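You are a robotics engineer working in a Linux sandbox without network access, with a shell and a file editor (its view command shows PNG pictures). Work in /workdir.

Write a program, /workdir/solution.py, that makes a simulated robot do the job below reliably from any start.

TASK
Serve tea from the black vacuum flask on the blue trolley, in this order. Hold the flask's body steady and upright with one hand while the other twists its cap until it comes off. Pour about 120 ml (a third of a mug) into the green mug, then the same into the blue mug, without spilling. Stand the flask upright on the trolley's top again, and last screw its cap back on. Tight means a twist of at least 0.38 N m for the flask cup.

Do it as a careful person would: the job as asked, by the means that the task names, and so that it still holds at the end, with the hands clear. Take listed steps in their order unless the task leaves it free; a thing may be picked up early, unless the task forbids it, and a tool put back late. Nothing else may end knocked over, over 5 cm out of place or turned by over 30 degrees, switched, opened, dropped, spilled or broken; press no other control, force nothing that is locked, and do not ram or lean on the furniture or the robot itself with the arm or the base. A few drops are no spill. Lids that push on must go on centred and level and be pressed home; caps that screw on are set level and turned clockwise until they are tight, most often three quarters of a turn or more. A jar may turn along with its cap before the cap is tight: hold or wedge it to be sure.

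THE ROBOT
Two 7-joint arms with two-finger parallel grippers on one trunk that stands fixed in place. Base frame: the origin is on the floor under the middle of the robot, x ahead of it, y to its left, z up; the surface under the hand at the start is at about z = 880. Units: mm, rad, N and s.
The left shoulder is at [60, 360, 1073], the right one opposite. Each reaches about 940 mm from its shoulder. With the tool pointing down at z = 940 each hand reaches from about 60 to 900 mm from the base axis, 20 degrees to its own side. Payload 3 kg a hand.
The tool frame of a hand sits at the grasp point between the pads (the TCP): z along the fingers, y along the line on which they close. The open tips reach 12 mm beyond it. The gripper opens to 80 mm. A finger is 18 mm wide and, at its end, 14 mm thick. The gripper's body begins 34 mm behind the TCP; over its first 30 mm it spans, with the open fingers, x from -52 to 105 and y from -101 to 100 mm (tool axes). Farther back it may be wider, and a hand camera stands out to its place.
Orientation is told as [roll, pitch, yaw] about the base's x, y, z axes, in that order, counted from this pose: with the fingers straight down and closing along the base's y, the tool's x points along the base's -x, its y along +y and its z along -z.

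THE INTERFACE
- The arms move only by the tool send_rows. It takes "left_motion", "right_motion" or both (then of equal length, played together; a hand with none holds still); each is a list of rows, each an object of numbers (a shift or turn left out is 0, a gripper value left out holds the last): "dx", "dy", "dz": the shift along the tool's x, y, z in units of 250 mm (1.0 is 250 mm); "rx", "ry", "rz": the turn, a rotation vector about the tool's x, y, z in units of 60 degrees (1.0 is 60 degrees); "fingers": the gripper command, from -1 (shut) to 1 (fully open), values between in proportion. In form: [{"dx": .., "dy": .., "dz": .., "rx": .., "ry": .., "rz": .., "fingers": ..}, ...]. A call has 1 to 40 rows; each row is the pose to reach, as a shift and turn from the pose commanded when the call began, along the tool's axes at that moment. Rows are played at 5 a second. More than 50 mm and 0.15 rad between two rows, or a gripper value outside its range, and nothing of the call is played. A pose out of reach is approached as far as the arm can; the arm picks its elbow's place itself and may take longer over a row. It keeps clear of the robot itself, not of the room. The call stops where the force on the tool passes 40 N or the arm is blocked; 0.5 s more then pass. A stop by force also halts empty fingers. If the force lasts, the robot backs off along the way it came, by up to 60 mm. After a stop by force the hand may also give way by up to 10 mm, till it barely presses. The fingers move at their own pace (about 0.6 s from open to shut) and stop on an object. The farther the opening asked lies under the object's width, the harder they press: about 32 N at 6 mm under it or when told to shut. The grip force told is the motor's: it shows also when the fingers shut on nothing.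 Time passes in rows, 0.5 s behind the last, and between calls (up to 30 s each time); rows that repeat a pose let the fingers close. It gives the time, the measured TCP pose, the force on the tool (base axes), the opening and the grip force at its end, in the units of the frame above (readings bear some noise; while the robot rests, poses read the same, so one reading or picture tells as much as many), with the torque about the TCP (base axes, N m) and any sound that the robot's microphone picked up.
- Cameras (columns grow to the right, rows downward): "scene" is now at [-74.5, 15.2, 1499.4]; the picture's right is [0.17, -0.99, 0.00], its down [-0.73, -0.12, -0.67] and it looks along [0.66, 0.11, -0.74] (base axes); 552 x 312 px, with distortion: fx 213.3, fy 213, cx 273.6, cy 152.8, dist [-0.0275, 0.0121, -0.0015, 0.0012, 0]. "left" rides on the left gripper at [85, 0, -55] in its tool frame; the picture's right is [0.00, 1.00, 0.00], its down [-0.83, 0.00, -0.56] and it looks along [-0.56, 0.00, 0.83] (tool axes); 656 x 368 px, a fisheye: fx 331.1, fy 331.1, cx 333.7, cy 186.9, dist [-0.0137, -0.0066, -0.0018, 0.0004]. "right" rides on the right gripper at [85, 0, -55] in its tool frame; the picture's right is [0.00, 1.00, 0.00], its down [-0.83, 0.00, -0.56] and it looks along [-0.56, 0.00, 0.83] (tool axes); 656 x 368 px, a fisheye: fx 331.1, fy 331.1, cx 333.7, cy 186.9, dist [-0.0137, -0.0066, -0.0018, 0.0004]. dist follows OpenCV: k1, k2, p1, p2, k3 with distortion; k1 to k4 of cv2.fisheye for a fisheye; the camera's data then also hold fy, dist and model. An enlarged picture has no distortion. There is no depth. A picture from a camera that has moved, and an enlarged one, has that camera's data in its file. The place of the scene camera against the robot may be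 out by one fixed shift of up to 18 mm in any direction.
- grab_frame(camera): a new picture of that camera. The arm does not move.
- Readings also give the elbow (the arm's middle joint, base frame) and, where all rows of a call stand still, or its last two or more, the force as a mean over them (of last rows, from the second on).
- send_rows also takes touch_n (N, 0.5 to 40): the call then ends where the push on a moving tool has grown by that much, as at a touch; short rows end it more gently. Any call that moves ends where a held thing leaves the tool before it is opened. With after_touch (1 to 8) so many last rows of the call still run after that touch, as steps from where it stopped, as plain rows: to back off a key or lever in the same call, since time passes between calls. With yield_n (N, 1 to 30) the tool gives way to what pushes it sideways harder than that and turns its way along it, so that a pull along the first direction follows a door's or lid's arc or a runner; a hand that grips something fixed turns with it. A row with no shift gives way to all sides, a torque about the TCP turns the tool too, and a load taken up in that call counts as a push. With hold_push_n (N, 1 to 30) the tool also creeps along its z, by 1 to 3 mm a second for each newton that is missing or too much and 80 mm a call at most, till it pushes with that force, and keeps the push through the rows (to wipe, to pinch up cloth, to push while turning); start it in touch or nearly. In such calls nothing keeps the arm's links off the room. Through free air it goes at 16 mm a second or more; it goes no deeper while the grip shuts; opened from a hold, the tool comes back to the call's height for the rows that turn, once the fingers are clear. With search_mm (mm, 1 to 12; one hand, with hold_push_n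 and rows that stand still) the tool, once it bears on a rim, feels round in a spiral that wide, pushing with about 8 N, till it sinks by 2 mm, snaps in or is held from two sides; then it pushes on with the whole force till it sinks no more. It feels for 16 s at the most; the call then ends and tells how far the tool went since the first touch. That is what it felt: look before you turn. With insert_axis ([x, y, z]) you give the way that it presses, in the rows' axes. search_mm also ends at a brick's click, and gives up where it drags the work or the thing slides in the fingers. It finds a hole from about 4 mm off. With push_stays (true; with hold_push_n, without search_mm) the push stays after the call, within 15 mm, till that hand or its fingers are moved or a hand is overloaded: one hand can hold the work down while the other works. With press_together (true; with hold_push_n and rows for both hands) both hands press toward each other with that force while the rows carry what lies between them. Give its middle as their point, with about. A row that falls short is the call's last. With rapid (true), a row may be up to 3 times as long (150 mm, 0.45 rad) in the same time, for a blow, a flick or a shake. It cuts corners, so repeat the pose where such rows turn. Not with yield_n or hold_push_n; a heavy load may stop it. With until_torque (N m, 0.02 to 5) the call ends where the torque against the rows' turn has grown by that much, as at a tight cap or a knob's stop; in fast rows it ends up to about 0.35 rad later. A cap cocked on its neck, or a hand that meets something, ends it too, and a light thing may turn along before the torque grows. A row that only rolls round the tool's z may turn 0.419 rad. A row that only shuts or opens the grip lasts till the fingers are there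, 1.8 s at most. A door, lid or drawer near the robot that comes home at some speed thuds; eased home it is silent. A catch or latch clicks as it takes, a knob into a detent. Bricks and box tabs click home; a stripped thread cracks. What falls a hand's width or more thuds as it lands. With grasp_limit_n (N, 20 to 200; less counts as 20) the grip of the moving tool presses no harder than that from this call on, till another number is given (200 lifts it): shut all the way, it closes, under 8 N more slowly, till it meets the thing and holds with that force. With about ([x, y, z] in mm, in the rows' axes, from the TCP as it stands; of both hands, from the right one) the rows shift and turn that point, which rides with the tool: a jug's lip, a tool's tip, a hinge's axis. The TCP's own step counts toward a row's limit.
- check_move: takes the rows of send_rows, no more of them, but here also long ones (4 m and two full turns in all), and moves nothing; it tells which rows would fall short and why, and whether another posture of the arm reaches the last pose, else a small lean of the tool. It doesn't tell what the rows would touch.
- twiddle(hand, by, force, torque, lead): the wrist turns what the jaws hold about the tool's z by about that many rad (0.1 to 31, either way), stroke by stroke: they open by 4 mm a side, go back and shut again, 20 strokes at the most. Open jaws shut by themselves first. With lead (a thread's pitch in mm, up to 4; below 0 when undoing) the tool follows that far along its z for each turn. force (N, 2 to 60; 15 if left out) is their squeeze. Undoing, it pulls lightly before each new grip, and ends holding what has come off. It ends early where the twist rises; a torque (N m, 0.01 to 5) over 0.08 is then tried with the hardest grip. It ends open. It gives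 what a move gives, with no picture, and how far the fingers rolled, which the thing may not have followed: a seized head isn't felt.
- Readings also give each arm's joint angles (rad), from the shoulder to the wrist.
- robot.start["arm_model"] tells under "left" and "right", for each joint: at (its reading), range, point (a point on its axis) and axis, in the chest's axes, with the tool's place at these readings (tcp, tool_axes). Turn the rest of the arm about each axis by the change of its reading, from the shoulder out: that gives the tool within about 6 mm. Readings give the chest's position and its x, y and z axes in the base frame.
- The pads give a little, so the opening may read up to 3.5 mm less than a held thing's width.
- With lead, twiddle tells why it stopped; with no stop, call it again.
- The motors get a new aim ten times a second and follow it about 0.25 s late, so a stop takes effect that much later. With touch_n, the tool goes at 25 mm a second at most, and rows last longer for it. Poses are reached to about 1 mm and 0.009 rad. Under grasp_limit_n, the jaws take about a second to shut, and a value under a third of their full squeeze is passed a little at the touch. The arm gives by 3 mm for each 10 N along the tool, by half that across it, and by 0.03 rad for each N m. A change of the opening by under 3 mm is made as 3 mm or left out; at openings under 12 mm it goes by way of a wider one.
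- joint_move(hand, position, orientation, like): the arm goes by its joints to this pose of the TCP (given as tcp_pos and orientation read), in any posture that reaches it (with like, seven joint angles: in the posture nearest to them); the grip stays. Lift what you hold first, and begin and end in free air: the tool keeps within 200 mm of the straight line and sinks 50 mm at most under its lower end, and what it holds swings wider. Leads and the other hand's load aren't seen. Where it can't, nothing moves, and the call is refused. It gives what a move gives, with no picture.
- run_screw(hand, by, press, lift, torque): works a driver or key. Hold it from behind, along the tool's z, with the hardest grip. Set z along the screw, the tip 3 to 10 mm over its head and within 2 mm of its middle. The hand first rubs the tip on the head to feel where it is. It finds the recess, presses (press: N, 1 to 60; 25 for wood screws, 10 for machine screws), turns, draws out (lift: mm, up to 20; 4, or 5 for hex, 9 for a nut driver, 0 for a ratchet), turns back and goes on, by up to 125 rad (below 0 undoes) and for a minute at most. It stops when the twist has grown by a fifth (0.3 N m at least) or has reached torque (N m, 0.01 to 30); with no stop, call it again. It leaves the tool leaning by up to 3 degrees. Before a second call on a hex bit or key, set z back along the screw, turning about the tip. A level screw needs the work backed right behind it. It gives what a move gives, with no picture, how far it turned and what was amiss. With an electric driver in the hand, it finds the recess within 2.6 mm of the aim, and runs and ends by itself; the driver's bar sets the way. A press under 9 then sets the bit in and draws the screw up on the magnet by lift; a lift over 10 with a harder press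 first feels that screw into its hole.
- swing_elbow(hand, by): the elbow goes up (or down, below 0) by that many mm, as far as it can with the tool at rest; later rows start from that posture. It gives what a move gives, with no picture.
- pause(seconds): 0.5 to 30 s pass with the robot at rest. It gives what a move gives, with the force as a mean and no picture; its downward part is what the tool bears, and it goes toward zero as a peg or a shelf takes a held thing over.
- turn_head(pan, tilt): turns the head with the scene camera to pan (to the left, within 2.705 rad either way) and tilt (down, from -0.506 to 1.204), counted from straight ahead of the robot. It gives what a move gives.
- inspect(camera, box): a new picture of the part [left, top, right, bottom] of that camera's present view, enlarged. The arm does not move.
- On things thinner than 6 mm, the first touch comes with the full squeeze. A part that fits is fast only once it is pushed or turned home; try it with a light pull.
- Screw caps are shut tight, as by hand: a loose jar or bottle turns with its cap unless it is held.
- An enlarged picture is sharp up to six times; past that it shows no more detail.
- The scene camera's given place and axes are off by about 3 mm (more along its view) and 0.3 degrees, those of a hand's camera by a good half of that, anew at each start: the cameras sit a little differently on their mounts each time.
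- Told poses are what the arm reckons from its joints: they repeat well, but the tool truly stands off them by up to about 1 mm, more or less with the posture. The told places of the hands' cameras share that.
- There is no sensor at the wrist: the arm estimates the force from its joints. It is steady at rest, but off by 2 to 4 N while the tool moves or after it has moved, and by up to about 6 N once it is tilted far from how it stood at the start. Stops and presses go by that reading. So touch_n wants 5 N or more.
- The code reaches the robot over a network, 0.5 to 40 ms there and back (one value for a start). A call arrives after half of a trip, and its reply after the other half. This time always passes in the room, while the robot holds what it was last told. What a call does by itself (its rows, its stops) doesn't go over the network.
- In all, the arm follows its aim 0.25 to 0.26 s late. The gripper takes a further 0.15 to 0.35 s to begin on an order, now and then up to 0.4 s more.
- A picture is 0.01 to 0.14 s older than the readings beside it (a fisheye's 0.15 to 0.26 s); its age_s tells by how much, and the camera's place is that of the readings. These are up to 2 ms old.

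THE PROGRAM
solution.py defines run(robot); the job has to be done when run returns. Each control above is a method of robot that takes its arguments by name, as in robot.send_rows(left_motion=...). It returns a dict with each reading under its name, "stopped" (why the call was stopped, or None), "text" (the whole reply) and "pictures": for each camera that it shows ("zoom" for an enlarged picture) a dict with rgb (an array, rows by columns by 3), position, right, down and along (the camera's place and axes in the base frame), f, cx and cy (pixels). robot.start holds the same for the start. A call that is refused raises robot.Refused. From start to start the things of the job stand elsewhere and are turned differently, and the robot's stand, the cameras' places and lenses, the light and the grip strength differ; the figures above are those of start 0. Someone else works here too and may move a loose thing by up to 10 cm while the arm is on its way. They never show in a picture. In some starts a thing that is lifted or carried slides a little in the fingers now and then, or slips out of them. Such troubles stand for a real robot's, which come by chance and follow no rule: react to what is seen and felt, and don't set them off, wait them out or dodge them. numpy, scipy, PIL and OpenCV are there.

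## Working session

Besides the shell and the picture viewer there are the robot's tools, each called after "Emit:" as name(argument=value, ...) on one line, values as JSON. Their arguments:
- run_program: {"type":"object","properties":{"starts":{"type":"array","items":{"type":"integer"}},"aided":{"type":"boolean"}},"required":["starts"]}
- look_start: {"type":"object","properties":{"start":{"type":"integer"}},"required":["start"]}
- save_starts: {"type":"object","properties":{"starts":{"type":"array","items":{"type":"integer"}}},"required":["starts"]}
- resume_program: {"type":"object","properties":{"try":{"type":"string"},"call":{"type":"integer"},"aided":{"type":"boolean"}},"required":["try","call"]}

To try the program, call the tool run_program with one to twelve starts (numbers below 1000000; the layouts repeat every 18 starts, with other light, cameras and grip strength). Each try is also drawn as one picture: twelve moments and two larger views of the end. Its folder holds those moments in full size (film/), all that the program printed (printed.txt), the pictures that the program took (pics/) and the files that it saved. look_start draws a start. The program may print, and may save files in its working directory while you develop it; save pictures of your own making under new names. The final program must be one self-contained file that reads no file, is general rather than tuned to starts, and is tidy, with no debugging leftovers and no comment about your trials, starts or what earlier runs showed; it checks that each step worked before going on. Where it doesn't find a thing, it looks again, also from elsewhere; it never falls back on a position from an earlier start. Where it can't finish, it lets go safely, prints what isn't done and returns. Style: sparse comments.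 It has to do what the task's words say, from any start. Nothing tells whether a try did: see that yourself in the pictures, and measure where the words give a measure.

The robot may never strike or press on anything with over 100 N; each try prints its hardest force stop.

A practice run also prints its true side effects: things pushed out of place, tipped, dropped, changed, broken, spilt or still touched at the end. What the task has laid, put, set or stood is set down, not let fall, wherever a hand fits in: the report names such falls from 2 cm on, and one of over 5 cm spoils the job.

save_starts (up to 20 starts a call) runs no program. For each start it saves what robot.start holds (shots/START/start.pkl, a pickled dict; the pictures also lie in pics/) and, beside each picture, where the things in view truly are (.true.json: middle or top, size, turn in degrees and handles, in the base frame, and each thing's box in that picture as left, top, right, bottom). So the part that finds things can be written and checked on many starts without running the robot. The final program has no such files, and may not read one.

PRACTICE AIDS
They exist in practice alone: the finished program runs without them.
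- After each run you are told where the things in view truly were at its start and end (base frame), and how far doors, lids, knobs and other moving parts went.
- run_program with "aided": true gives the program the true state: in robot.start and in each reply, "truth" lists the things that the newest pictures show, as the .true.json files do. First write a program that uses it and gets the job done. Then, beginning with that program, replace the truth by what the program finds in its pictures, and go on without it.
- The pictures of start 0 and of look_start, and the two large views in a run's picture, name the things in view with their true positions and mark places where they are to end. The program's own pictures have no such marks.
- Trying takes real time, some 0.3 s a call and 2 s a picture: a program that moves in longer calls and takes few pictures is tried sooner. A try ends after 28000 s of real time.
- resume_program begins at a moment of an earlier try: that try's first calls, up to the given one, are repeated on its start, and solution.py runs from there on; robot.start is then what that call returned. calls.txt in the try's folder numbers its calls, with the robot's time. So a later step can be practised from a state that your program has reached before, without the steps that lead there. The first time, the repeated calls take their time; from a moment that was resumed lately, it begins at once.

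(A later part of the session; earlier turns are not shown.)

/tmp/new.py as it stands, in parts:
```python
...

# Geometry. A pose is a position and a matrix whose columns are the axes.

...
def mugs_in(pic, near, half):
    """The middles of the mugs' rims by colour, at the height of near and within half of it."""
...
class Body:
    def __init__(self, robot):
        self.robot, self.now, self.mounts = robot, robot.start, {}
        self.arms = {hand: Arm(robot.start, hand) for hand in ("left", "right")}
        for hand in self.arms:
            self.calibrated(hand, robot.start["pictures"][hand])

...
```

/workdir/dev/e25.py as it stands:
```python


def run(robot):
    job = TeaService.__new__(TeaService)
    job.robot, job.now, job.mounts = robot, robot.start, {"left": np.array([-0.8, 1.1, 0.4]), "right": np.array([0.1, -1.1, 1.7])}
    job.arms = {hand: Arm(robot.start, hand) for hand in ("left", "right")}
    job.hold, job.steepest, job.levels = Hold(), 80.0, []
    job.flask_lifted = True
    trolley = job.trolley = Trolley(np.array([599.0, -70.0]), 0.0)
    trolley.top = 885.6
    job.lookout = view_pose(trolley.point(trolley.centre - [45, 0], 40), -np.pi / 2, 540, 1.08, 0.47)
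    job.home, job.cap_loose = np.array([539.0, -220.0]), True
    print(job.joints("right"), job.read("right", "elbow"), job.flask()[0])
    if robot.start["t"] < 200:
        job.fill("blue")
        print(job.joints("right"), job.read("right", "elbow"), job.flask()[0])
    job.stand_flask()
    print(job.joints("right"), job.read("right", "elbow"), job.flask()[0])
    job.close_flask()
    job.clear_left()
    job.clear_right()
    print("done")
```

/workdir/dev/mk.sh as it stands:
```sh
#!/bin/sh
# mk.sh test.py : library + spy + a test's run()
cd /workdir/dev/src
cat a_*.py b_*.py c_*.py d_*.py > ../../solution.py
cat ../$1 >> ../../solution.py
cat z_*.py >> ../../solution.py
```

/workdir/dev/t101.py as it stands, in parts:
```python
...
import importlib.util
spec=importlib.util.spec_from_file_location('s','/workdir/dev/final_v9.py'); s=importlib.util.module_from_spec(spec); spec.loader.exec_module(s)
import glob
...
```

```bash
cd /workdir/dev; cat > t102.py <<'E'
import importlib.util, glob, json, sys, warnings, numpy as np, time, random
from PIL import Image
def mod(p,n):
    spec=importlib.util.spec_from_file_location(n,p); s=importlib.util.module_from_spec(spec); spec.loader.exec_module(s); return s
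old, new = mod('final_v9.py','o'), mod('/tmp/new.py','n')
warnings.simplefilter('error')
def load(path):
    path = path[:-4]
    pic = {k:(np.array(v) if isinstance(v,list) else v) for k,v in json.load(open(path+'.json')).items()}
    pic['rgb'] = np.array(Image.open(path+'.png').convert('RGB')); return pic
fs = sorted(glob.glob('../runs/052*/pics/*_left.png'))[::-1] + sorted(glob.glob('../runs/04[48]*/pics/*_left.png'))
half=int(sys.argv[1]); fs=fs[half::2]; t0=time.time(); n=diff=0
for f in fs:
    if time.time()-t0>240: break
    pic=load(f)
    if pic['position'][2]<1150 or pic['along'][2]>-0.5: continue
    out=[]
    for m in (old,new):
        try: out.append({k:tuple(v.round(2)) for k,v in m.mugs_in(pic,np.array([599.,-70+50*('052' not in f),964.8]),310).items()})
        except Exception as e: out.append(repr(e)[:70])
    n+=1
    if out[0]!=out[1] or isinstance(out[1],str): diff+=1; print(f,out)
print(n,'pictures',diff,'differ')
E
(OMP_NUM_THREADS=1 python3 t102.py 0 & OMP_NUM_THREADS=1 python3 t102.py 1; wait); cd ..; sh dev/mk.sh e25.py
```

```text
237 pictures 0 differ
251 pictures 0 differException ignored in: <_io.FileIO name='../runs/052_start154/pics/282_left.json' mode='rb' closefd=True>
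Exception ignored in: <_io.FileIO name='../runs/052_start154/pics/263_left.json' mode='rb' closefd=True>
Traceback (most recent call last):
Traceback (most recent call last):
  File "/workdir/dev/t102.py", line 9, in load
  File "/workdir/dev/t102.py", line 9, in load
    pic = {k:(np.array(v) if isinstance(v,list) else v) for k,v in json.load(open(path+'.json')).items()}
ResourceWarning: unclosed file <_io.TextIOWrapper name='../runs/052_start154/pics/282_left.json' mode='r' encoding='UTF-8'>
ResourceWarning: unclosed file <_io.TextIOWrapper name='../runs/052_start154/pics/263_left.json' mode='r' encoding='UTF-8'>
Exception ignored in: <_io.FileIO name='../runs/044_start142/pics/000_left.json' mode='rb' closefd=True>
Traceback (most recent call last):
  File "/workdir/dev/t102.py", line 9, in load
    pic = {k:(np.array(v) if isinstance(v,list) else v) for k,v in json.load(open(path+'.json')).items()}
ResourceWarning: unclosed file <_io.TextIOWrapper name='../runs/044_start142/pics/000_left.json' mode='r' encoding='UTF-8'>
Exception ignored in: <_io.FileIO name='../runs/052_start154/pics/240_left.json' mode='rb' closefd=True>
Traceback (most recent call last):
  File "/workdir/dev/t102.py", line 9, in load
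    pic = {k:(np.array(v) if isinstance(v,list) else v) for k,v in json.load(open(path+'.json')).items()}
ResourceWarning: unclosed file <_io.TextIOWrapper name='../runs/052_start154/pics/240_left.json' mode='r' encoding='UTF-8'>
Exception ignored in: <_io.FileIO name='../runs/044_start142/pics/008_left.json' mode='rb' closefd=True>
Traceback (most recent call last):
  File "/workdir/dev/t102.py", line 9, in load
    pic = {k:(np.array(v) if isinstance(v,list) else v) for k,v in json.load(open(path+'.json')).items()}
ResourceWarning: unclosed file <_io.TextIOWrapper name='../runs/044_start142/pics/008_left.json' mode='r' encoding='UTF-8'>
Exception ignored in: <_io.FileIO name='../runs/044_start142/pics/012_left.json' mode='rb' closefd=True>
Traceback (most recent call last):
  File "/workdir/dev/t102.py", line 9, in load
    pic = {k:(np.array(v) if isinstance(v,list) else v) for k,v in json.load(open(path+'.json')).items()}
ResourceWarning: unclosed file <_io.TextIOWrapper name='../runs/044_start142/pics/012_left.json' mode='r' encoding='UTF-8'>
Exception ignored in: <_io.FileIO name='../runs/044_start142/pics/020_left.json' mode='rb' closefd=True>
Traceback (most recent call last):
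  File "/workdir/dev/t102.py", line 9, in load
    pic = {k:(np.array(v) if isinstance(v,list) else v) for k,v in json.load(open(path+'.json')).items()}
ResourceWarning: unclosed file <_io.TextIOWrapper name='../runs/044_start142/pics/020_left.json' mode='r' encoding='UTF-8'>
Exception ignored in: <_io.FileIO name='../runs/044_start142/pics/041_left.json' mode='rb' closefd=True>
Traceback (most recent call last):
  File "/workdir/dev/t102.py", line 9, in load
    pic = {k:(np.array(v) if isinstance(v,list) else v) for k,v in json.load(open(path+'.json')).items()}
ResourceWarning: unclosed file <_io.TextIOWrapper name='../runs/044_start142/pics/041_left.json' mode='r' encoding='UTF-8'>
Exception ignored in: <_io.FileIO name='../runs/044_start142/pics/061_left.json' mode='rb' closefd=True>
Traceback (most recent call last):
  File "/workdir/dev/t102.py", line 9, in load
    pic = {k:(np.array(v) if isinstance(v,list) else v) for k,v in json.load(open(path+'.json')).items()}
ResourceWarning: unclosed file <_io.TextIOWrapper name='../runs/044_start142/pics/061_left.json' mode='r' encoding='UTF-8'>
Exception ignored in: <_io.FileIO name='../runs/044_start142/pics/074_left.json' mode='rb' closefd=True>
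Traceback (most recent call last):
  File "/workdir/dev/t102.py", line 9, in load
    pic = {k:(np.array(v) if isinstance(v,list) else v) for k,v in json.load(open(path+'.json')).items()}
ResourceWarning: unclosed file <_io.TextIOWrapper name='../runs/044_start142/pics/074_left.json' mode='r' encoding='UTF-8'>
Exception ignored in: <_io.FileIO name='../runs/044_start142/pics/122_left.json' mode='rb' closefd=True>
Traceback (most recent call last):
  File "/workdir/dev/t102.py", line 9, in load
    pic = {k:(np.array(v) if isinstance(v,list) else v) for k,v in json.load(open(path+'.json')).items()}
ResourceWarning: unclosed file <_io.TextIOWrapper name='../runs/044_start142/pics/122_left.json' mode='r' encoding='UTF-8'>
Exception ignored in: <_io.FileIO name='../runs/044_start142/pics/108_left.json' mode='rb' closefd=True>
Traceback (most recent call last):
  File "/workdir/dev/t102.py", line 9, in load
    pic = {k:(np.array(v) if isinstance(v,list) else v) for k,v in json.load(open(path+'.json')).items()}
ResourceWarning: unclosed file <_io.TextIOWrapper name='../runs/044_start142/pics/108_left.json' mode='r' encoding='UTF-8'>
Exception ignored in: <_io.FileIO name='../runs/044_start142/pics/161_left.json' mode='rb' closefd=True>
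Traceback (most recent call last):
  File "/workdir/dev/t102.py", line 9, in load
    pic = {k:(np.array(v) if isinstance(v,list) else v) for k,v in json.load(open(path+'.json')).items()}
ResourceWarning: unclosed file <_io.TextIOWrapper name='../runs/044_start142/pics/161_left.json' mode='r' encoding='UTF-8'>
Exception ignored in: <_io.FileIO name='../runs/044_start142/pics/127_left.json' mode='rb' closefd=True>
Traceback (most recent call last):
  File "/workdir/dev/t102.py", line 9, in load
    pic = {k:(np.array(v) if isinstance(v,list) else v) for k,v in json.load(open(path+'.json')).items()}
ResourceWarning: unclosed file <_io.TextIOWrapper name='../runs/044_start142/pics/127_left.json' mode='r' encoding='UTF-8'>
Exception ignored in: <_io.FileIO name='../runs/044_start142/pics/181_left.json' mode='rb' closefd=True>
Traceback (most recent call last):
  File "/workdir/dev/t102.py", line 9, in load
    pic = {k:(np.array(v) if isinstance(v,list) else v) for k,v in json.load(open(path+'.json')).items()}
ResourceWarning: unclosed file <_io.TextIOWrapper name='../runs/044_start142/pics/181_left.json' mode='r' encoding='UTF-8'>
Exception ignored in: <_io.FileIO name='../runs/044_start142/pics/280_left.json' mode='rb' closefd=True>
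Traceback (most recent call last):
  File "/workdir/dev/t102.py", line 9, in load
    pic = {k:(np.array(v) if isinstance(v,list) else v) for k,v in json.load(open(path+'.json')).items()}
ResourceWarning: unclosed file <_io.TextIOWrapper name='../runs/044_start142/pics/280_left.json' mode='r' encoding='UTF-8'>
Exception ignored in: <_io.FileIO name='../runs/044_start142/pics/326_left.json' mode='rb' closefd=True>
Traceback (most recent call last):
  File "/workdir/dev/t102.py", line 9, in load
    pic = {k:(np.array(v) if isinstance(v,list) else v) for k,v in json.load(open(path+'.json')).items()}
ResourceWarning: unclosed file <_io.TextIOWrapper name='../runs/044_start142/pics/326_left.json' mode='r' encoding='UTF-8'>
Exception ignored in: <_io.FileIO name='../runs/044_start142/pics/345_left.json' mode='rb' closefd=True>
Traceback (most recent call last):
  File "/workdir/dev/t102.py", line 9, in load
    pic = {k:(np.array(v) if isinstance(v,list) else v) for k,v in json.load(open(path+'.json')).items()}
ResourceWarning: unclosed file <_io.TextIOWrapper name='../runs/044_start142/pics/345_left.json' mode='r' encoding='UTF-8'>
Exception ignored in: <_io.FileIO name='../runs/044_start142/pics/442_left.json' mode='rb' closefd=True>
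Traceback (most recent call last):
  File "/workdir/dev/t102.py", line 9, in load
    pic = {k:(np.array(v) if isinstance(v,list) else v) for k,v in json.load(open(path+'.json')).items()}
ResourceWarning: unclosed file <_io.TextIOWrapper name='../runs/044_start142/pics/442_left.json' mode='r' encoding='UTF-8'>
Exception ignored in: <_io.FileIO name='../runs/044_start142/pics/463_left.json' mode='rb' closefd=True>
Traceback (most recent call last):
  File "/workdir/dev/t102.py", line 9, in load
    pic = {k:(np.array(v) if isinstance(v,list) else v) for k,v in json.load(open(path+'.json')).items()}
ResourceWarning: unclosed file <_io.TextIOWrapper name='../runs/044_start142/pics/463_left.json' mode='r' encoding='UTF-8'>
Exception ignored in: <_io.FileIO name='../runs/044_start142/pics/478_left.json' mode='rb' closefd=True>
Traceback (most recent call last):
  File "/workdir/dev/t102.py", line 9, in load
    pic = {k:(np.array(v) if isinstance(v,list) else v) for k,v in json.load(open(path+'.json')).items()}
ResourceWarning: unclosed file <_io.TextIOWrapper name='../runs/044_start142/pics/478_left.json' mode='r' encoding='UTF-8'>
Exception ignored in: <_io.FileIO name='../runs/044_start142/pics/483_left.json' mode='rb' closefd=True>
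Traceback (most recent call last):
  File "/workdir/dev/t102.py", line 9, in load
    pic = {k:(np.array(v) if isinstance(v,list) else v) for k,v in json.load(open(path+'.json')).items()}
ResourceWarning: unclosed file <_io.TextIOWrapper name='../runs/044_start142/pics/483_left.json' mode='r' encoding='UTF-8'>
Exception ignored in: <_io.FileIO name='../runs/044_start142/pics/502_left.json' mode='rb' closefd=True>
Traceback (most recent call last):
  File "/workdir/dev/t102.py", line 9, in load
    pic = {k:(np.array(v) if isinstance(v,list) else v) for k,v in json.load(open(path+'.json')).items()}
ResourceWarning: unclosed file <_io.TextIOWrapper name='../runs/044_start142/pics/502_left.json' mode='r' encoding='UTF-8'>
Exception ignored in: <_io.FileIO name='../runs/044_start142/pics/510_left.json' mode='rb' closefd=True>
Traceback (most recent call last):
  File "/workdir/dev/t102.py", line 9, in load
    pic = {k:(np.array(v) if isinstance(v,list) else v) for k,v in json.load(open(path+'.json')).items()}
ResourceWarning: unclosed file <_io.TextIOWrapper name='../runs/044_start142/pics/510_left.json' mode='r' encoding='UTF-8'>
Exception ignored in: <_io.FileIO name='../runs/044_start142/pics/496_left.json' mode='rb' closefd=True>
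Traceback (most recent call last):
  File "/workdir/dev/t102.py", line 9, in load
    pic = {k:(np.array(v) if isinstance(v,list) else v) for k,v in json.load(open(path+'.json')).items()}
ResourceWarning: unclosed file <_io.TextIOWrapper name='../runs/044_start142/pics/496_left.json' mode='r' encoding='UTF-8'>
Exception ignored in: <_io.FileIO name='../runs/044_start142/pics/514_left.json' mode='rb' closefd=True>
Traceback (most recent call last):
  File "/workdir/dev/t102.py", line 9, in load
    pic = {k:(np.array(v) if isinstance(v,list) else v) for k,v in json.load(open(path+'.json')).items()}
ResourceWarning: unclosed file <_io.TextIOWrapper name='../runs/044_start142/pics/514_left.json' mode='r' encoding='UTF-8'>
Exception ignored in: <_io.FileIO name='../runs/044_start142/pics/508_left.json' mode='rb' closefd=True>
Traceback (most recent call last):
  File "/workdir/dev/t102.py", line 9, in load
    pic = {k:(np.array(v) if isinstance(v,list) else v) for k,v in json.load(open(path+'.json')).items()}
ResourceWarning: unclosed file <_io.TextIOWrapper name='../runs/044_start142/pics/508_left.json' mode='r' encoding='UTF-8'>
Exception ignored in: <_io.FileIO name='../runs/044_start142/pics/512_left.json' mode='rb' closefd=True>
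Traceback (most recent call last):
  File "/workdir/dev/t102.py", line 9, in load
    pic = {k:(np.array(v) if isinstance(v,list) else v) for k,v in json.load(open(path+'.json')).items()}
ResourceWarning: unclosed file <_io.TextIOWrapper name='../runs/044_start142/pics/512_left.json' mode='r' encoding='UTF-8'>
Exception ignored in: <_io.FileIO name='../runs/044_start143/pics/000_left.json' mode='rb' closefd=True>
Traceback (most recent call last):
  File "/workdir/dev/t102.py", line 9, in load
    pic = {k:(np.array(v) if isinstance(v,list) else v) for k,v in json.load(open(path+'.json')).items()}
ResourceWarning: unclosed file <_io.TextIOWrapper name='../runs/044_start143/pics/000_left.json' mode='r' encoding='UTF-8'>
Exception ignored in: <_io.FileIO name='../runs/044_start142/pics/516_left.json' mode='rb' closefd=True>
Traceback (most recent call last):
  File "/workdir/dev/t102.py", line 9, in load
    pic = {k:(np.array(v) if isinstance(v,list) else v) for k,v in json.load(open(path+'.json')).items()}
ResourceWarning: unclosed file <_io.TextIOWrapper name='../runs/044_start142/pics/516_left.json' mode='r' encoding='UTF-8'>
Exception ignored in: <_io.FileIO name='../runs/044_start143/pics/012_left.json' mode='rb' closefd=True>
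Traceback (most recent call last):
  File "/workdir/dev/t102.py", line 9, in load
    pic = {k:(np.array(v) if isinstance(v,list) else v) for k,v in json.load(open(path+'.json')).items()}
ResourceWarning: unclosed file <_io.TextIOWrapper name='../runs/044_start143/pics/012_left.json' mode='r' encoding='UTF-8'>
Exception ignored in: <_io.FileIO name='../runs/044_start143/pics/008_left.json' mode='rb' closefd=True>
Traceback (most recent call last):
  File "/workdir/dev/t102.py", line 9, in load
    pic = {k:(np.array(v) if isinstance(v,list) else v) for k,v in json.load(open(path+'.json')).items()}
ResourceWarning: unclosed file <_io.TextIOWrapper name='../runs/044_start143/pics/008_left.json' mode='r' encoding='UTF-8'>
Exception ignored in: <_io.FileIO name='../runs/044_start143/pics/062_left.json' mode='rb' closefd=True>
Traceback (most recent call last):
  File "/workdir/dev/t102.py", line 9, in load
    pic = {k:(np.array(v) if isinstance(v,list) else v) for k,v in json.load(open(path+'.json')).items()}
ResourceWarning: unclosed file <_io.TextIOWrapper name='../runs/044_start143/pics/062_left.json' mode='r' encoding='UTF-8'>
Exception ignored in: <_io.FileIO name='../runs/044_start143/pics/020_left.json' mode='rb' closefd=True>
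Traceback (most recent call last):
  File "/workdir/dev/t102.py", line 9, in load
    pic = {k:(np.array(v) if isinstance(v,list) else v) for k,v in json.load(open(path+'.json')).items()}
ResourceWarning: unclosed file <_io.TextIOWrapper name='../runs/044_start143/pics/020_left.json' mode='r' encoding='UTF-8'>
Exception ignored in: <_io.FileIO name='../runs/044_start143/pics/075_left.json' mode='rb' closefd=True>
Traceback (most recent call last):
  File "/workdir/dev/t102.py", line 9, in load
    pic = {k:(np.array(v) if isinstance(v,list) else v) for k,v in json.load(open(path+'.json')).items()}
ResourceWarning: unclosed file <_io.TextIOWrapper name='../runs/044_start143/pics/075_left.json' mode='r' encoding='UTF-8'>
Exception ignored in: <_io.FileIO name='../runs/044_start143/pics/079_left.json' mode='rb' closefd=True>
Traceback (most recent call last):
  File "/workdir/dev/t102.py", line 9, in load
    pic = {k:(np.array(v) if isinstance(v,list) else v) for k,v in json.load(open(path+'.json')).items()}
ResourceWarning: unclosed file <_io.TextIOWrapper name='../runs/044_start143/pics/079_left.json' mode='r' encoding='UTF-8'>
< truncated lines 181-2681 >
...2_left.json' mode='rb' closefd=True>
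Traceback (most recent call last):
  File "/workdir/dev/t102.py", line 9, in load
    pic = {k:(np.array(v) if isinstance(v,list) else v) for k,v in json.load(open(path+'.json')).items()}
ResourceWarning: unclosed file <_io.TextIOWrapper name='../runs/048_start163/pics/462_left.json' mode='r' encoding='UTF-8'>
Exception ignored in: <_io.FileIO name='../runs/048_start163/pics/466_left.json' mode='rb' closefd=True>
Traceback (most recent call last):
  File "/workdir/dev/t102.py", line 9, in load
    pic = {k:(np.array(v) if isinstance(v,list) else v) for k,v in json.load(open(path+'.json')).items()}
ResourceWarning: unclosed file <_io.TextIOWrapper name='../runs/048_start163/pics/466_left.json' mode='r' encoding='UTF-8'>
Exception ignored in: <_io.FileIO name='../runs/048_start163/pics/470_left.json' mode='rb' closefd=True>
Traceback (most recent call last):
  File "/workdir/dev/t102.py", line 9, in load
    pic = {k:(np.array(v) if isinstance(v,list) else v) for k,v in json.load(open(path+'.json')).items()}
ResourceWarning: unclosed file <_io.TextIOWrapper name='../runs/048_start163/pics/470_left.json' mode='r' encoding='UTF-8'>
Exception ignored in: <_io.FileIO name='../runs/048_start165/pics/000_left.json' mode='rb' closefd=True>
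Traceback (most recent call last):
  File "/workdir/dev/t102.py", line 9, in load
    pic = {k:(np.array(v) if isinstance(v,list) else v) for k,v in json.load(open(path+'.json')).items()}
ResourceWarning: unclosed file <_io.TextIOWrapper name='../runs/048_start165/pics/000_left.json' mode='r' encoding='UTF-8'>
Exception ignored in: <_io.FileIO name='../runs/048_start163/pics/475_left.json' mode='rb' closefd=True>
Traceback (most recent call last):
  File "/workdir/dev/t102.py", line 9, in load
    pic = {k:(np.array(v) if isinstance(v,list) else v) for k,v in json.load(open(path+'.json')).items()}
ResourceWarning: unclosed file <_io.TextIOWrapper name='../runs/048_start163/pics/475_left.json' mode='r' encoding='UTF-8'>
Exception ignored in: <_io.FileIO name='../runs/048_start165/pics/012_left.json' mode='rb' closefd=True>
Traceback (most recent call last):
  File "/workdir/dev/t102.py", line 9, in load
    pic = {k:(np.array(v) if isinstance(v,list) else v) for k,v in json.load(open(path+'.json')).items()}
ResourceWarning: unclosed file <_io.TextIOWrapper name='../runs/048_start165/pics/012_left.json' mode='r' encoding='UTF-8'>
Exception ignored in: <_io.FileIO name='../runs/048_start164/pics/008_left.json' mode='rb' closefd=True>
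Traceback (most recent call last):
  File "/workdir/dev/t102.py", line 9, in load
    pic = {k:(np.array(v) if isinstance(v,list) else v) for k,v in json.load(open(path+'.json')).items()}
ResourceWarning: unclosed file <_io.TextIOWrapper name='../runs/048_start164/pics/008_left.json' mode='r' encoding='UTF-8'>
Exception ignored in: <_io.FileIO name='../runs/048_start165/pics/058_left.json' mode='rb' closefd=True>
Traceback (most recent call last):
  File "/workdir/dev/t102.py", line 9, in load
    pic = {k:(np.array(v) if isinstance(v,list) else v) for k,v in json.load(open(path+'.json')).items()}
ResourceWarning: unclosed file <_io.TextIOWrapper name='../runs/048_start165/pics/058_left.json' mode='r' encoding='UTF-8'>
Exception ignored in: <_io.FileIO name='../runs/048_start164/pics/020_left.json' mode='rb' closefd=True>
Traceback (most recent call last):
  File "/workdir/dev/t102.py", line 9, in load
    pic = {k:(np.array(v) if isinstance(v,list) else v) for k,v in json.load(open(path+'.json')).items()}
ResourceWarning: unclosed file <_io.TextIOWrapper name='../runs/048_start164/pics/020_left.json' mode='r' encoding='UTF-8'>
Exception ignored in: <_io.FileIO name='../runs/048_start165/pics/075_left.json' mode='rb' closefd=True>
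Traceback (most recent call last):
  File "/workdir/dev/t102.py", line 9, in load
    pic = {k:(np.array(v) if isinstance(v,list) else v) for k,v in json.load(open(path+'.json')).items()}
ResourceWarning: unclosed file <_io.TextIOWrapper name='../runs/048_start165/pics/075_left.json' mode='r' encoding='UTF-8'>
Exception ignored in: <_io.FileIO name='../runs/048_start164/pics/068_left.json' mode='rb' closefd=True>
Traceback (most recent call last):
  File "/workdir/dev/t102.py", line 9, in load
    pic = {k:(np.array(v) if isinstance(v,list) else v) for k,v in json.load(open(path+'.json')).items()}
ResourceWarning: unclosed file <_io.TextIOWrapper name='../runs/048_start164/pics/068_left.json' mode='r' encoding='UTF-8'>
Exception ignored in: <_io.FileIO name='../runs/048_start165/pics/117_left.json' mode='rb' closefd=True>
Traceback (most recent call last):
  File "/workdir/dev/t102.py", line 9, in load
    pic = {k:(np.array(v) if isinstance(v,list) else v) for k,v in json.load(open(path+'.json')).items()}
ResourceWarning: unclosed file <_io.TextIOWrapper name='../runs/048_start165/pics/117_left.json' mode='r' encoding='UTF-8'>
Exception ignored in: <_io.FileIO name='../runs/048_start164/pics/087_left.json' mode='rb' closefd=True>
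Traceback (most recent call last):
  File "/workdir/dev/t102.py", line 9, in load
    pic = {k:(np.array(v) if isinstance(v,list) else v) for k,v in json.load(open(path+'.json')).items()}
ResourceWarning: unclosed file <_io.TextIOWrapper name='../runs/048_start164/pics/087_left.json' mode='r' encoding='UTF-8'>
Exception ignored in: <_io.FileIO name='../runs/048_start165/pics/264_left.json' mode='rb' closefd=True>
Traceback (most recent call last):
  File "/workdir/dev/t102.py", line 9, in load
    pic = {k:(np.array(v) if isinstance(v,list) else v) for k,v in json.load(open(path+'.json')).items()}
ResourceWarning: unclosed file <_io.TextIOWrapper name='../runs/048_start165/pics/264_left.json' mode='r' encoding='UTF-8'>
Exception ignored in: <_io.FileIO name='../runs/048_start164/pics/150_left.json' mode='rb' closefd=True>
Traceback (most recent call last):
  File "/workdir/dev/t102.py", line 9, in load
    pic = {k:(np.array(v) if isinstance(v,list) else v) for k,v in json.load(open(path+'.json')).items()}
ResourceWarning: unclosed file <_io.TextIOWrapper name='../runs/048_start164/pics/150_left.json' mode='r' encoding='UTF-8'>
Exception ignored in: <_io.FileIO name='../runs/048_start165/pics/372_left.json' mode='rb' closefd=True>
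Traceback (most recent call last):
  File "/workdir/dev/t102.py", line 9, in load
    pic = {k:(np.array(v) if isinstance(v,list) else v) for k,v in json.load(open(path+'.json')).items()}
ResourceWarning: unclosed file <_io.TextIOWrapper name='../runs/048_start165/pics/372_left.json' mode='r' encoding='UTF-8'>
Exception ignored in: <_io.FileIO name='../runs/048_start164/pics/290_left.json' mode='rb' closefd=True>
Traceback (most recent call last):
  File "/workdir/dev/t102.py", line 9, in load
    pic = {k:(np.array(v) if isinstance(v,list) else v) for k,v in json.load(open(path+'.json')).items()}
ResourceWarning: unclosed file <_io.TextIOWrapper name='../runs/048_start164/pics/290_left.json' mode='r' encoding='UTF-8'>
Exception ignored in: <_io.FileIO name='../runs/048_start165/pics/414_left.json' mode='rb' closefd=True>
Traceback (most recent call last):
  File "/workdir/dev/t102.py", line 9, in load
    pic = {k:(np.array(v) if isinstance(v,list) else v) for k,v in json.load(open(path+'.json')).items()}
ResourceWarning: unclosed file <_io.TextIOWrapper name='../runs/048_start165/pics/414_left.json' mode='r' encoding='UTF-8'>
Exception ignored in: <_io.FileIO name='../runs/048_start164/pics/401_left.json' mode='rb' closefd=True>
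Traceback (most recent call last):
  File "/workdir/dev/t102.py", line 9, in load
    pic = {k:(np.array(v) if isinstance(v,list) else v) for k,v in json.load(open(path+'.json')).items()}
ResourceWarning: unclosed file <_io.TextIOWrapper name='../runs/048_start164/pics/401_left.json' mode='r' encoding='UTF-8'>
Exception ignored in: <_io.FileIO name='../runs/048_start165/pics/426_left.json' mode='rb' closefd=True>
Traceback (most recent call last):
  File "/workdir/dev/t102.py", line 9, in load
    pic = {k:(np.array(v) if isinstance(v,list) else v) for k,v in json.load(open(path+'.json')).items()}
ResourceWarning: unclosed file <_io.TextIOWrapper name='../runs/048_start165/pics/426_left.json' mode='r' encoding='UTF-8'>
Exception ignored in: <_io.FileIO name='../runs/048_start165/pics/430_left.json' mode='rb' closefd=True>
Traceback (most recent call last):
  File "/workdir/dev/t102.py", line 9, in load
    pic = {k:(np.array(v) if isinstance(v,list) else v) for k,v in json.load(open(path+'.json')).items()}
ResourceWarning: unclosed file <_io.TextIOWrapper name='../runs/048_start165/pics/430_left.json' mode='r' encoding='UTF-8'>
Exception ignored in: <_io.FileIO name='../runs/048_start164/pics/460_left.json' mode='rb' closefd=True>
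Traceback (most recent call last):
  File "/workdir/dev/t102.py", line 9, in load
    pic = {k:(np.array(v) if isinstance(v,list) else v) for k,v in json.load(open(path+'.json')).items()}
ResourceWarning: unclosed file <_io.TextIOWrapper name='../runs/048_start164/pics/460_left.json' mode='r' encoding='UTF-8'>
Exception ignored in: <_io.FileIO name='../runs/048_start164/pics/472_left.json' mode='rb' closefd=True>
Traceback (most recent call last):
  File "/workdir/dev/t102.py", line 9, in load
    pic = {k:(np.array(v) if isinstance(v,list) else v) for k,v in json.load(open(path+'.json')).items()}
ResourceWarning: unclosed file <_io.TextIOWrapper name='../runs/048_start164/pics/472_left.json' mode='r' encoding='UTF-8'>
Exception ignored in: <_io.FileIO name='../runs/048_start164/pics/476_left.json' mode='rb' closefd=True>
Traceback (most recent call last):
  File "/workdir/dev/t102.py", line 9, in load
    pic = {k:(np.array(v) if isinstance(v,list) else v) for k,v in json.load(open(path+'.json')).items()}
ResourceWarning: unclosed file <_io.TextIOWrapper name='../runs/048_start164/pics/476_left.json' mode='r' encoding='UTF-8'>
Exception ignored in: <_io.FileIO name='../runs/048_start165/pics/434_left.json' mode='rb' closefd=True>
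Traceback (most recent call last):
  File "/workdir/dev/t102.py", line 9, in load
    pic = {k:(np.array(v) if isinstance(v,list) else v) for k,v in json.load(open(path+'.json')).items()}
ResourceWarning: unclosed file <_io.TextIOWrapper name='../runs/048_start165/pics/434_left.json' mode='r' encoding='UTF-8'>
Exception ignored in: <_io.FileIO name='../runs/048_start164/pics/480_left.json' mode='rb' closefd=True>
Traceback (most recent call last):
  File "/workdir/dev/t102.py", line 9, in load
    pic = {k:(np.array(v) if isinstance(v,list) else v) for k,v in json.load(open(path+'.json')).items()}
ResourceWarning: unclosed file <_io.TextIOWrapper name='../runs/048_start164/pics/480_left.json' mode='r' encoding='UTF-8'>
Exception ignored in: <_io.FileIO name='../runs/048_start165/pics/008_left.json' mode='rb' closefd=True>
Traceback (most recent call last):
  File "/workdir/dev/t102.py", line 9, in load
    pic = {k:(np.array(v) if isinstance(v,list) else v) for k,v in json.load(open(path+'.json')).items()}
ResourceWarning: unclosed file <_io.TextIOWrapper name='../runs/048_start165/pics/008_left.json' mode='r' encoding='UTF-8'>
Exception ignored in: <_io.FileIO name='../runs/048_start165/pics/020_left.json' mode='rb' closefd=True>
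Traceback (most recent call last):
  File "/workdir/dev/t102.py", line 9, in load
    pic = {k:(np.array(v) if isinstance(v,list) else v) for k,v in json.load(open(path+'.json')).items()}
ResourceWarning: unclosed file <_io.TextIOWrapper name='../runs/048_start165/pics/020_left.json' mode='r' encoding='UTF-8'>
Exception ignored in: <_io.FileIO name='../runs/048_start165/pics/070_left.json' mode='rb' closefd=True>
Traceback (most recent call last):
  File "/workdir/dev/t102.py", line 9, in load
    pic = {k:(np.array(v) if isinstance(v,list) else v) for k,v in json.load(open(path+'.json')).items()}
ResourceWarning: unclosed file <_io.TextIOWrapper name='../runs/048_start165/pics/070_left.json' mode='r' encoding='UTF-8'>
Exception ignored in: <_io.FileIO name='../runs/048_start165/pics/097_left.json' mode='rb' closefd=True>
Traceback (most recent call last):
  File "/workdir/dev/t102.py", line 9, in load
    pic = {k:(np.array(v) if isinstance(v,list) else v) for k,v in json.load(open(path+'.json')).items()}
ResourceWarning: unclosed file <_io.TextIOWrapper name='../runs/048_start165/pics/097_left.json' mode='r' encoding='UTF-8'>
Exception ignored in: <_io.FileIO name='../runs/048_start165/pics/228_left.json' mode='rb' closefd=True>
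Traceback (most recent call last):
  File "/workdir/dev/t102.py", line 9, in load
    pic = {k:(np.array(v) if isinstance(v,list) else v) for k,v in json.load(open(path+'.json')).items()}
ResourceWarning: unclosed file <_io.TextIOWrapper name='../runs/048_start165/pics/228_left.json' mode='r' encoding='UTF-8'>
Exception ignored in: <_io.FileIO name='../runs/048_start165/pics/283_left.json' mode='rb' closefd=True>
Traceback (most recent call last):
  File "/workdir/dev/t102.py", line 9, in load
    pic = {k:(np.array(v) if isinstance(v,list) else v) for k,v in json.load(open(path+'.json')).items()}
ResourceWarning: unclosed file <_io.TextIOWrapper name='../runs/048_start165/pics/283_left.json' mode='r' encoding='UTF-8'>
Exception ignored in: <_io.FileIO name='../runs/048_start165/pics/400_left.json' mode='rb' closefd=True>
Traceback (most recent call last):
  File "/workdir/dev/t102.py", line 9, in load
    pic = {k:(np.array(v) if isinstance(v,list) else v) for k,v in json.load(open(path+'.json')).items()}
ResourceWarning: unclosed file <_io.TextIOWrapper name='../runs/048_start165/pics/400_left.json' mode='r' encoding='UTF-8'>
Exception ignored in: <_io.FileIO name='../runs/048_start165/pics/419_left.json' mode='rb' closefd=True>
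Traceback (most recent call last):
  File "/workdir/dev/t102.py", line 9, in load
    pic = {k:(np.array(v) if isinstance(v,list) else v) for k,v in json.load(open(path+'.json')).items()}
ResourceWarning: unclosed file <_io.TextIOWrapper name='../runs/048_start165/pics/419_left.json' mode='r' encoding='UTF-8'>
Exception ignored in: <_io.FileIO name='../runs/048_start165/pics/428_left.json' mode='rb' closefd=True>
Traceback (most recent call last):
  File "/workdir/dev/t102.py", line 9, in load
    pic = {k:(np.array(v) if isinstance(v,list) else v) for k,v in json.load(open(path+'.json')).items()}
ResourceWarning: unclosed file <_io.TextIOWrapper name='../runs/048_start165/pics/428_left.json' mode='r' encoding='UTF-8'>
Exception ignored in: <_io.FileIO name='../runs/048_start165/pics/432_left.json' mode='rb' closefd=True>
Traceback (most recent call last):
  File "/workdir/dev/t102.py", line 9, in load
    pic = {k:(np.array(v) if isinstance(v,list) else v) for k,v in json.load(open(path+'.json')).items()}
ResourceWarning: unclosed file <_io.TextIOWrapper name='../runs/048_start165/pics/432_left.json' mode='r' encoding='UTF-8'>
```

Emit:
resume_program(try="048_start154", call=212)

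```text
start 154: the program crashed; ended at 638 s after 458 calls; force stops 0; side effects: hoist flask is still touched; picture: runs/053_start154/film.png
truly, at the start (base frame, mm): vacuum flask middle [538.0, -221.0, 1002.0], turned 152.0 degrees; enamel mug middle [555.0, 77.0, 923.0], turned 3.0 degrees; enamel mug middle [699.0, -57.0, 923.0], turned -10.0 degrees; hoist trolley top top [600.0, -70.0, 883.0], turned 90.0 degrees; flask cup middle [538.0, -221.0, 1102.0], turned 152.0 degrees
truly, at the end (base frame, mm): vacuum flask middle [757.0, -173.0, 1032.0], turned 112.0 degrees; enamel mug middle [555.0, 77.0, 923.0], turned 3.0 degrees; enamel mug middle [699.0, -57.0, 923.0], turned -10.0 degrees; hoist trolley top top [600.0, -70.0, 883.0], turned 90.0 degrees; flask cup middle [419.0, -79.0, 914.0], turned 160.0 degrees
[-1.24  1.49  1.3   2.68 -0.64 -0.44 -1.1 ] [ 238.  -633.9 1077. ] [ 540.05 -128.81  906.5 ]
The blue mug: 117 ml
[-1.4   1.63  1.3   2.38 -1.06 -0.2  -0.72] [ 194.  -655.1 1034.1] [ 644.79 -253.96  902.53]
[-1.5   1.55  1.24  2.77 -0.61 -0.44 -1.23] [ 159.  -670.1 1052. ] [ 539.8  -220.2   885.13]
Traceback (most recent call last):
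  File "solution.py", line 1796, in run
    try: _run(spy)
         ~~~~^^^^^
  File "solution.py", line 1703, in run
    job.close_flask()
    ~~~~~~~~~~~~~~~^^
  File "solution.py", line 1529, in close_flask
    self.fetch_cap()
    ~~~~~~~~~~~~~~^^
  File "solution.py", line 1763, in g
    try: r = f(*a, **k)
             ~^^^^^^^^^
  File "solution.py", line 1471, in fetch_cap
    if (not free or stands and not ready) and self.make_room():
                                              ~~~~~~~~~~~~~~^^
  File "solution.py", line 1763, in g
    try: r = f(*a, **k)
             ~^^^^^^^^^
  File "solution.py", line 1277, in make_room
    self.stand_flask(parked)
    ~~~~~~~~~~~~~~~~^^^^^^^^
  File "solution.py", line 1763, in g
    try: r = f(*a, **k)
             ~^^^^^^^^^
  File "solution.py", line 1263, in stand_flask
    if self.carry(way):
       ~~~~~~~~~~^^^^^
  File "solution.py", line 1763, in g
    try: r = f(*a, **k)
             ~^^^^^^^^^
  File "solution.py", line 1217, in carry
    self.stand_nearby()
    ~~~~~~~~~~~~~~~~~^^
  File "solution.py", line 1763, in g
    try: r = f(*a, **k)
             ~^^^^^^^^^
  File "solution.py", line 1255, in stand_nearby
    self.put_down(spot)
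    ~~~~~~~~~~~~~^^^^^^
  File "solution.py", line 1763, in g
    try: r = f(*a, **k)
             ~^^^^^^^^^
  File "solution.py", line 1240, in put_down
    self.go("right", self.hold.tool(raised(spot, CLEARANCE)), mm=6, rad=0.04, within=1.5)
    ~~~~~~~^^^^^^^^^^^^^^^^^^^^^^^^^^^^^^^^^^^^^^^^^^^^^^^^^^^^^^^^^^^^^^^^^^^^^^^^^^^^^^
  File "solution.py", line 926, in go
    raise Unfinished(f"the {hand} hand was held up ({stopped or 'out of reach'})")
<run_path>.Unfinished: the right hand was held up (stopped in row 4 (right hand): the arm was blocked; the commanded pose is now the measured one)
```

```bash
cd /workdir; grep -v "tilt .* ml\|flask_in_hand\|guess\|mugs_in\|cap_in" runs/053_start154/dev.txt | cut -c1-200 | sed -n 1,60p; python3 - <<'E'
import pickle, numpy as np
np.set_printoptions(precision=2, suppress=True, linewidth=200)
for d in ('053','051'):
  L=pickle.load(open(f'/workdir/runs/{d}_start154/log.pkl','rb'))
  last=None; k=0
  print(d)
  for r in L:
    e=np.array(r['right_joint angles'])
    if last is None or np.abs(e-last).max()>0.25 or r['call']=='swing_elbow':
        print(r['n'], r['t'], r['call'], np.array(r['right_elbow']), e, np.array(r['right_tcp_pos']), np.array(r['right_orientation'])); last=e; k+=1
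        if k>28: break
E
```

```text
#0 t=174.7 > fill
   #7 t=181.3 plan_view = (-1.75, ([ 697.48   41.66 1219.77], az 80 bank 0))
   #7 t=181.3 plan_view = (-1.57, ([ 681.09   43.1  1219.77], az 90 bank 0))
   #7 t=181.3 plan_pour = (Pour[ 80. -30.], ..)
#7 t=181.3 > carry
   #21 t=190.8 carry = True
#24 t=191.8 > carry
   #38 t=200.9 carry = True
   #38 t=200.9 plan_view = (-1.57, ([ 681.09   43.1  1219.77], az 90 bank 0))
#41 t=203.6 > pour_portion
#42 t=203.6 > let_run
   #47 t=204.9 flask_slide = -23.00
   #50 t=205.9 flask_slide = 9.00
   #53 t=207.0 flask_slide = 7.00
   #122 t=232.8 let_run = Pour[ 80. -30.]
   #127 t=238.3 pour_portion = 117.39
#128 t=239.9 > carry
   #142 t=247.8 carry = True
#142 t=247.8 > stand_flask
   #149 t=259.9 plan_stand = None
   #149 t=259.9 plan_stand = ([ 539.  -220.   885.6], az 50 bank 0)
#149 t=259.9 > carry
   #161 t=271.5 carry = True
#164 t=272.5 > put_down
      #167 send_rows t=276.6 STOP stopped in row 7 (right hand): the force on the tool changed by as much as was asked; the commanded pose now lies on the
      #168 send_rows t=277.7 STOP stopped in row 2 (right hand): the force on the tool changed by as much as was asked; the commanded pose now lies on the
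#169 t=278.8 > close_on_flask
   #173 t=282.6 close_on_flask = True
#173 t=282.6 > fetch_cap
#173 t=282.6 > find_cap
   #177 t=284.3 find_cap = True
#177 t=284.3 > grip_for_cap
   #177 t=284.3 grip_for_cap = ([419.6 -76.4 922.6], az 105 bank 0)
#177 t=284.3 > grip_for_cap
   #177 t=284.3 grip_for_cap = ([419.6 -76.4 922.6], az 105 bank 0)
#177 t=284.3 > make_room
   #182 t=289.4 plan_stand = None
   #182 t=289.4 plan_stand = ([ 650.  -199.   885.6], az 50 bank 0)
#182 t=289.4 > stand_flask
   #189 t=303.4 plan_stand = None
   #189 t=303.4 plan_stand = ([ 650.  -199.   885.6], az 50 bank 0)
#189 t=303.4 > carry
   #203 t=320.5 carry = True
#206 t=321.6 > put_down
      #209 send_rows t=325.7 STOP stopped in row 6 (right hand): the force on the tool changed by as much as was asked; the commanded pose now lies on the
      #210 send_rows t=326.7 STOP stopped in row 2 (right hand): the force on the tool changed by as much as was asked; the commanded pose now lies on the
#211 t=328.0 > close_on_flask
   #215 t=331.9 close_on_flask = True
   #215 t=331.9 make_room = True
#215 t=331.9 > find_cap
   #219 t=333.6 find_cap = True
#219 t=333.6 > grip_for_cap
   #219 t=333.6 grip_for_cap = ([419.6 -76.4 922.6], az 0 bank 0)
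#219 t=333.6 > grip_for_cap
   #219 t=333.6 grip_for_cap = ([419.6 -76.4 922.6], az 0 bank 0)
#219 t=333.6 > make_room
   #224 t=338.8 plan_stand = None
   #224 t=338.8 plan_stand = ([ 650.  -219.   885.6], az 50 bank 0)
#224 t=338.8 > stand_flask
   #231 t=351.3 plan_stand = None
053
0 174.7 start [ 238.  -633.9 1077. ] [-1.24  1.49  1.3   2.68 -0.64 -0.44 -1.1 ] [ 537.3 -133.6 1026.5] [-0.75 -1.57  1.8 ]
4 179.6 swing_elbow [ 256. -615. 1129.] [-1.16  1.3   1.2   2.6  -0.96 -0.56 -0.7 ] [ 537.4 -133.9 1026.4] [-0.85 -1.57  1.9 ]
5 180.4 swing_elbow [ 256.  -615.1 1130. ] [-1.16  1.3   1.2   2.6  -0.96 -0.56 -0.7 ] [ 537.3 -134.  1026.5] [-0.71 -1.57  1.76]
6 181.3 swing_elbow [ 256.  -615.1 1130. ] [-1.16  1.3   1.2   2.6  -0.96 -0.56 -0.7 ] [ 537.3 -134.  1026.5] [-0.71 -1.57  1.76]
17 188.4 send_rows [ 206.  -652.  1057.9] [-1.35  1.54  1.26  2.44 -1.08 -0.29 -0.69] [ 611.6 -222.8 1023.4] [ 1.53 -1.57 -0.61]
28 195.3 send_rows [ 229.2 -619.  1177.1] [-1.25  1.16  1.26  2.38 -0.93 -0.33 -0.62] [ 646.9 -229.7 1029.1] [-0.52 -1.32  1.39]
32 197.5 send_rows [ 237.1 -549.9 1271.1] [-1.12  0.81  1.22  2.37 -0.77 -0.33 -0.58] [ 651.8 -202.6 1028.8] [-0.53 -1.07  1.4 ]
36 199.7 send_rows [ 233.9 -475.9 1324. ] [-0.95  0.55  1.12  2.35 -0.66 -0.24 -0.56] [ 655.8 -178.  1018.1] [-0.53 -0.82  1.4 ]
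48 205.9 send_rows [ 223.2 -409.8 1351.1] [-0.69  0.36  0.91  2.29 -0.59 -0.07 -0.54] [ 662.4 -164.5 1004.7] [-0.52 -0.56  1.39]
66 212.3 send_rows [ 204.  -371.1 1365.8] [-0.44  0.23  0.68  2.24 -0.74  0.19 -0.45] [ 659.2 -177.2  998.1] [-0.53 -0.25  1.39]
105 226.3 send_rows [ 194.9 -355.7 1370. ] [-0.36  0.2   0.67  2.16 -0.8   0.46 -0.45] [ 659.8 -173.1 1013.8] [-0.52 -0.03  1.39]
127 238.3 send_rows [ 232.1 -442.1 1338. ] [-0.83  0.46  1.04  2.32 -0.56 -0.16 -0.6 ] [ 661.4 -166.3 1010.8] [-0.52 -0.7   1.4 ]
134 243.3 send_rows [ 237.1 -552.1 1269.1] [-1.13  0.82  1.24  2.38 -0.73 -0.31 -0.62] [ 651.9 -199.3 1031. ] [-0.52 -1.07  1.4 ]
138 245.5 send_rows [ 226.9 -620.1 1179.1] [-1.26  1.16  1.28  2.39 -0.88 -0.33 -0.66] [ 645.9 -228.8 1033. ] [-0.52 -1.32  1.39]
142 247.8 send_rows [ 194.  -655.1 1034.1] [-1.4   1.63  1.3   2.38 -1.06 -0.2  -0.72] [ 641.6 -259.2 1026.7] [ 2.12 -1.56 -1.25]
146 252.9 swing_elbow [ 186.1 -659.1 1033.9] [-1.43  1.65  1.41  2.48 -0.38 -0.2  -1.36] [ 642.  -259.8 1025.8] [ 2.18 -1.56 -1.31]
147 256.4 swing_elbow [ 188.2 -658.8 1037.9] [-1.42  1.63  1.38  2.47 -0.54 -0.2  -1.21] [ 641.1 -259.4 1024.6] [ 0.64 -1.57  0.23]
148 259.9 swing_elbow [ 188.2 -658.  1037.2] [-1.42  1.63  1.38  2.47 -0.54 -0.2  -1.22] [ 641.2 -259.2 1023.9] [ 0.9  -1.57 -0.03]
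159 270.6 send_rows [ 162.  -669.9 1066.8] [-1.5   1.52  1.31  2.76 -0.56 -0.42 -1.21] [ 546.2 -227.6 1026.8] [ 2.98 -1.56 -2.11]
179 287.7 swing_elbow [ 183.1 -662.  1098. ] [-1.42  1.39  1.16  2.71 -0.92 -0.55 -0.88] [ 535.8 -224.5 1005.1] [ 2.06 -1.57 -1.19]
180 288.6 swing_elbow [ 188.1 -658.8 1107. ] [-1.4   1.36  1.15  2.7  -0.96 -0.57 -0.82] [ 535.7 -224.8 1005.1] [ 2.17 -1.56 -1.3 ]
181 289.4 swing_elbow [ 188.1 -658.8 1107. ] [-1.4   1.36  1.15  2.7  -0.96 -0.57 -0.82] [ 535.6 -224.7 1005.1] [ 2.26 -1.57 -1.39]
186 301.8 swing_elbow [ 188.1 -658.8 1107. ] [-1.4   1.36  1.15  2.7  -0.96 -0.57 -0.82] [ 535.7 -224.7 1005.1] [ 2.27 -1.57 -1.4 ]
187 302.6 swing_elbow [ 188.1 -658.8 1107. ] [-1.4   1.36  1.15  2.7  -0.96 -0.57 -0.82] [ 535.7 -224.7 1005.1] [ 2.27 -1.57 -1.4 ]
188 303.4 swing_elbow [ 188.1 -658.8 1107. ] [-1.4   1.36  1.15  2.7  -0.96 -0.57 -0.82] [ 535.7 -224.8 1005.1] [ 2.27 -1.57 -1.4 ]
201 319.6 send_rows [ 245.1 -629.2 1071. ] [-1.21  1.5   1.29  2.38 -0.8  -0.39 -0.89] [ 647.3 -203.4 1024. ] [ 2.22 -1.57 -1.35]
221 337.1 swing_elbow [ 271.1 -605.  1118.9] [-1.09  1.31  1.12  2.27 -1.14 -0.57 -0.45] [ 646.5 -202.5 1005.6] [ 1.65 -1.57 -0.78]
222 337.9 swing_elbow [ 271. -605. 1118.] [-1.09  1.31  1.12  2.27 -1.13 -0.57 -0.45] [ 646.3 -202.5 1005.5] [ 2.49 -1.57 -1.62]
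223 338.8 swing_elbow [ 271. -605. 1118.] [-1.09  1.31  1.12  2.27 -1.13 -0.57 -0.45] [ 646.3 -202.5 1005.5] [ 2.46 -1.57 -1.59]
051
0 238.9 start [ 166.  -666.9 1042. ] [-1.49  1.62  1.37  2.54 -0.63 -0.11 -1.14] [ 607.6 -248.5 1027.2] [-0.14 -1.54  1.1 ]
4 245.8 swing_elbow [ 169. -642. 1197.] [-1.48  1.18  1.6   2.4   1.55  0.26 -2.85] [ 608.2 -249.3 1027.7] [-0.17 -1.54  1.13]
5 247.9 swing_elbow [ 166.9 -421.3 1374.9] [-1.15  0.2   1.09  2.44  1.94  1.11 -2.66] [ 607.3 -248.9 1027.3] [ 0.08 -1.54  0.88]
12 251.8 send_rows [ 170.1 -427.1 1373. ] [-1.15  0.22  1.07  2.44  1.66  1.25 -2.58] [ 566.2 -219.7 1025. ] [-0.03 -1.54  1.27]
18 255.2 send_rows [ 180.9 -438.  1366. ] [-1.1   0.27  1.05  2.41  1.4   1.36 -2.53] [ 526.1 -189.5 1022.7] [ 0.02 -1.54  1.51]
83 349.7 send_rows [ 135.1 -396.7 1388.8] [-1.31  0.    0.87  2.24  1.28  1.91 -2.29] [ 519.6 -340.8 1154.8] [ 0.79 -1.57  0.77]
```

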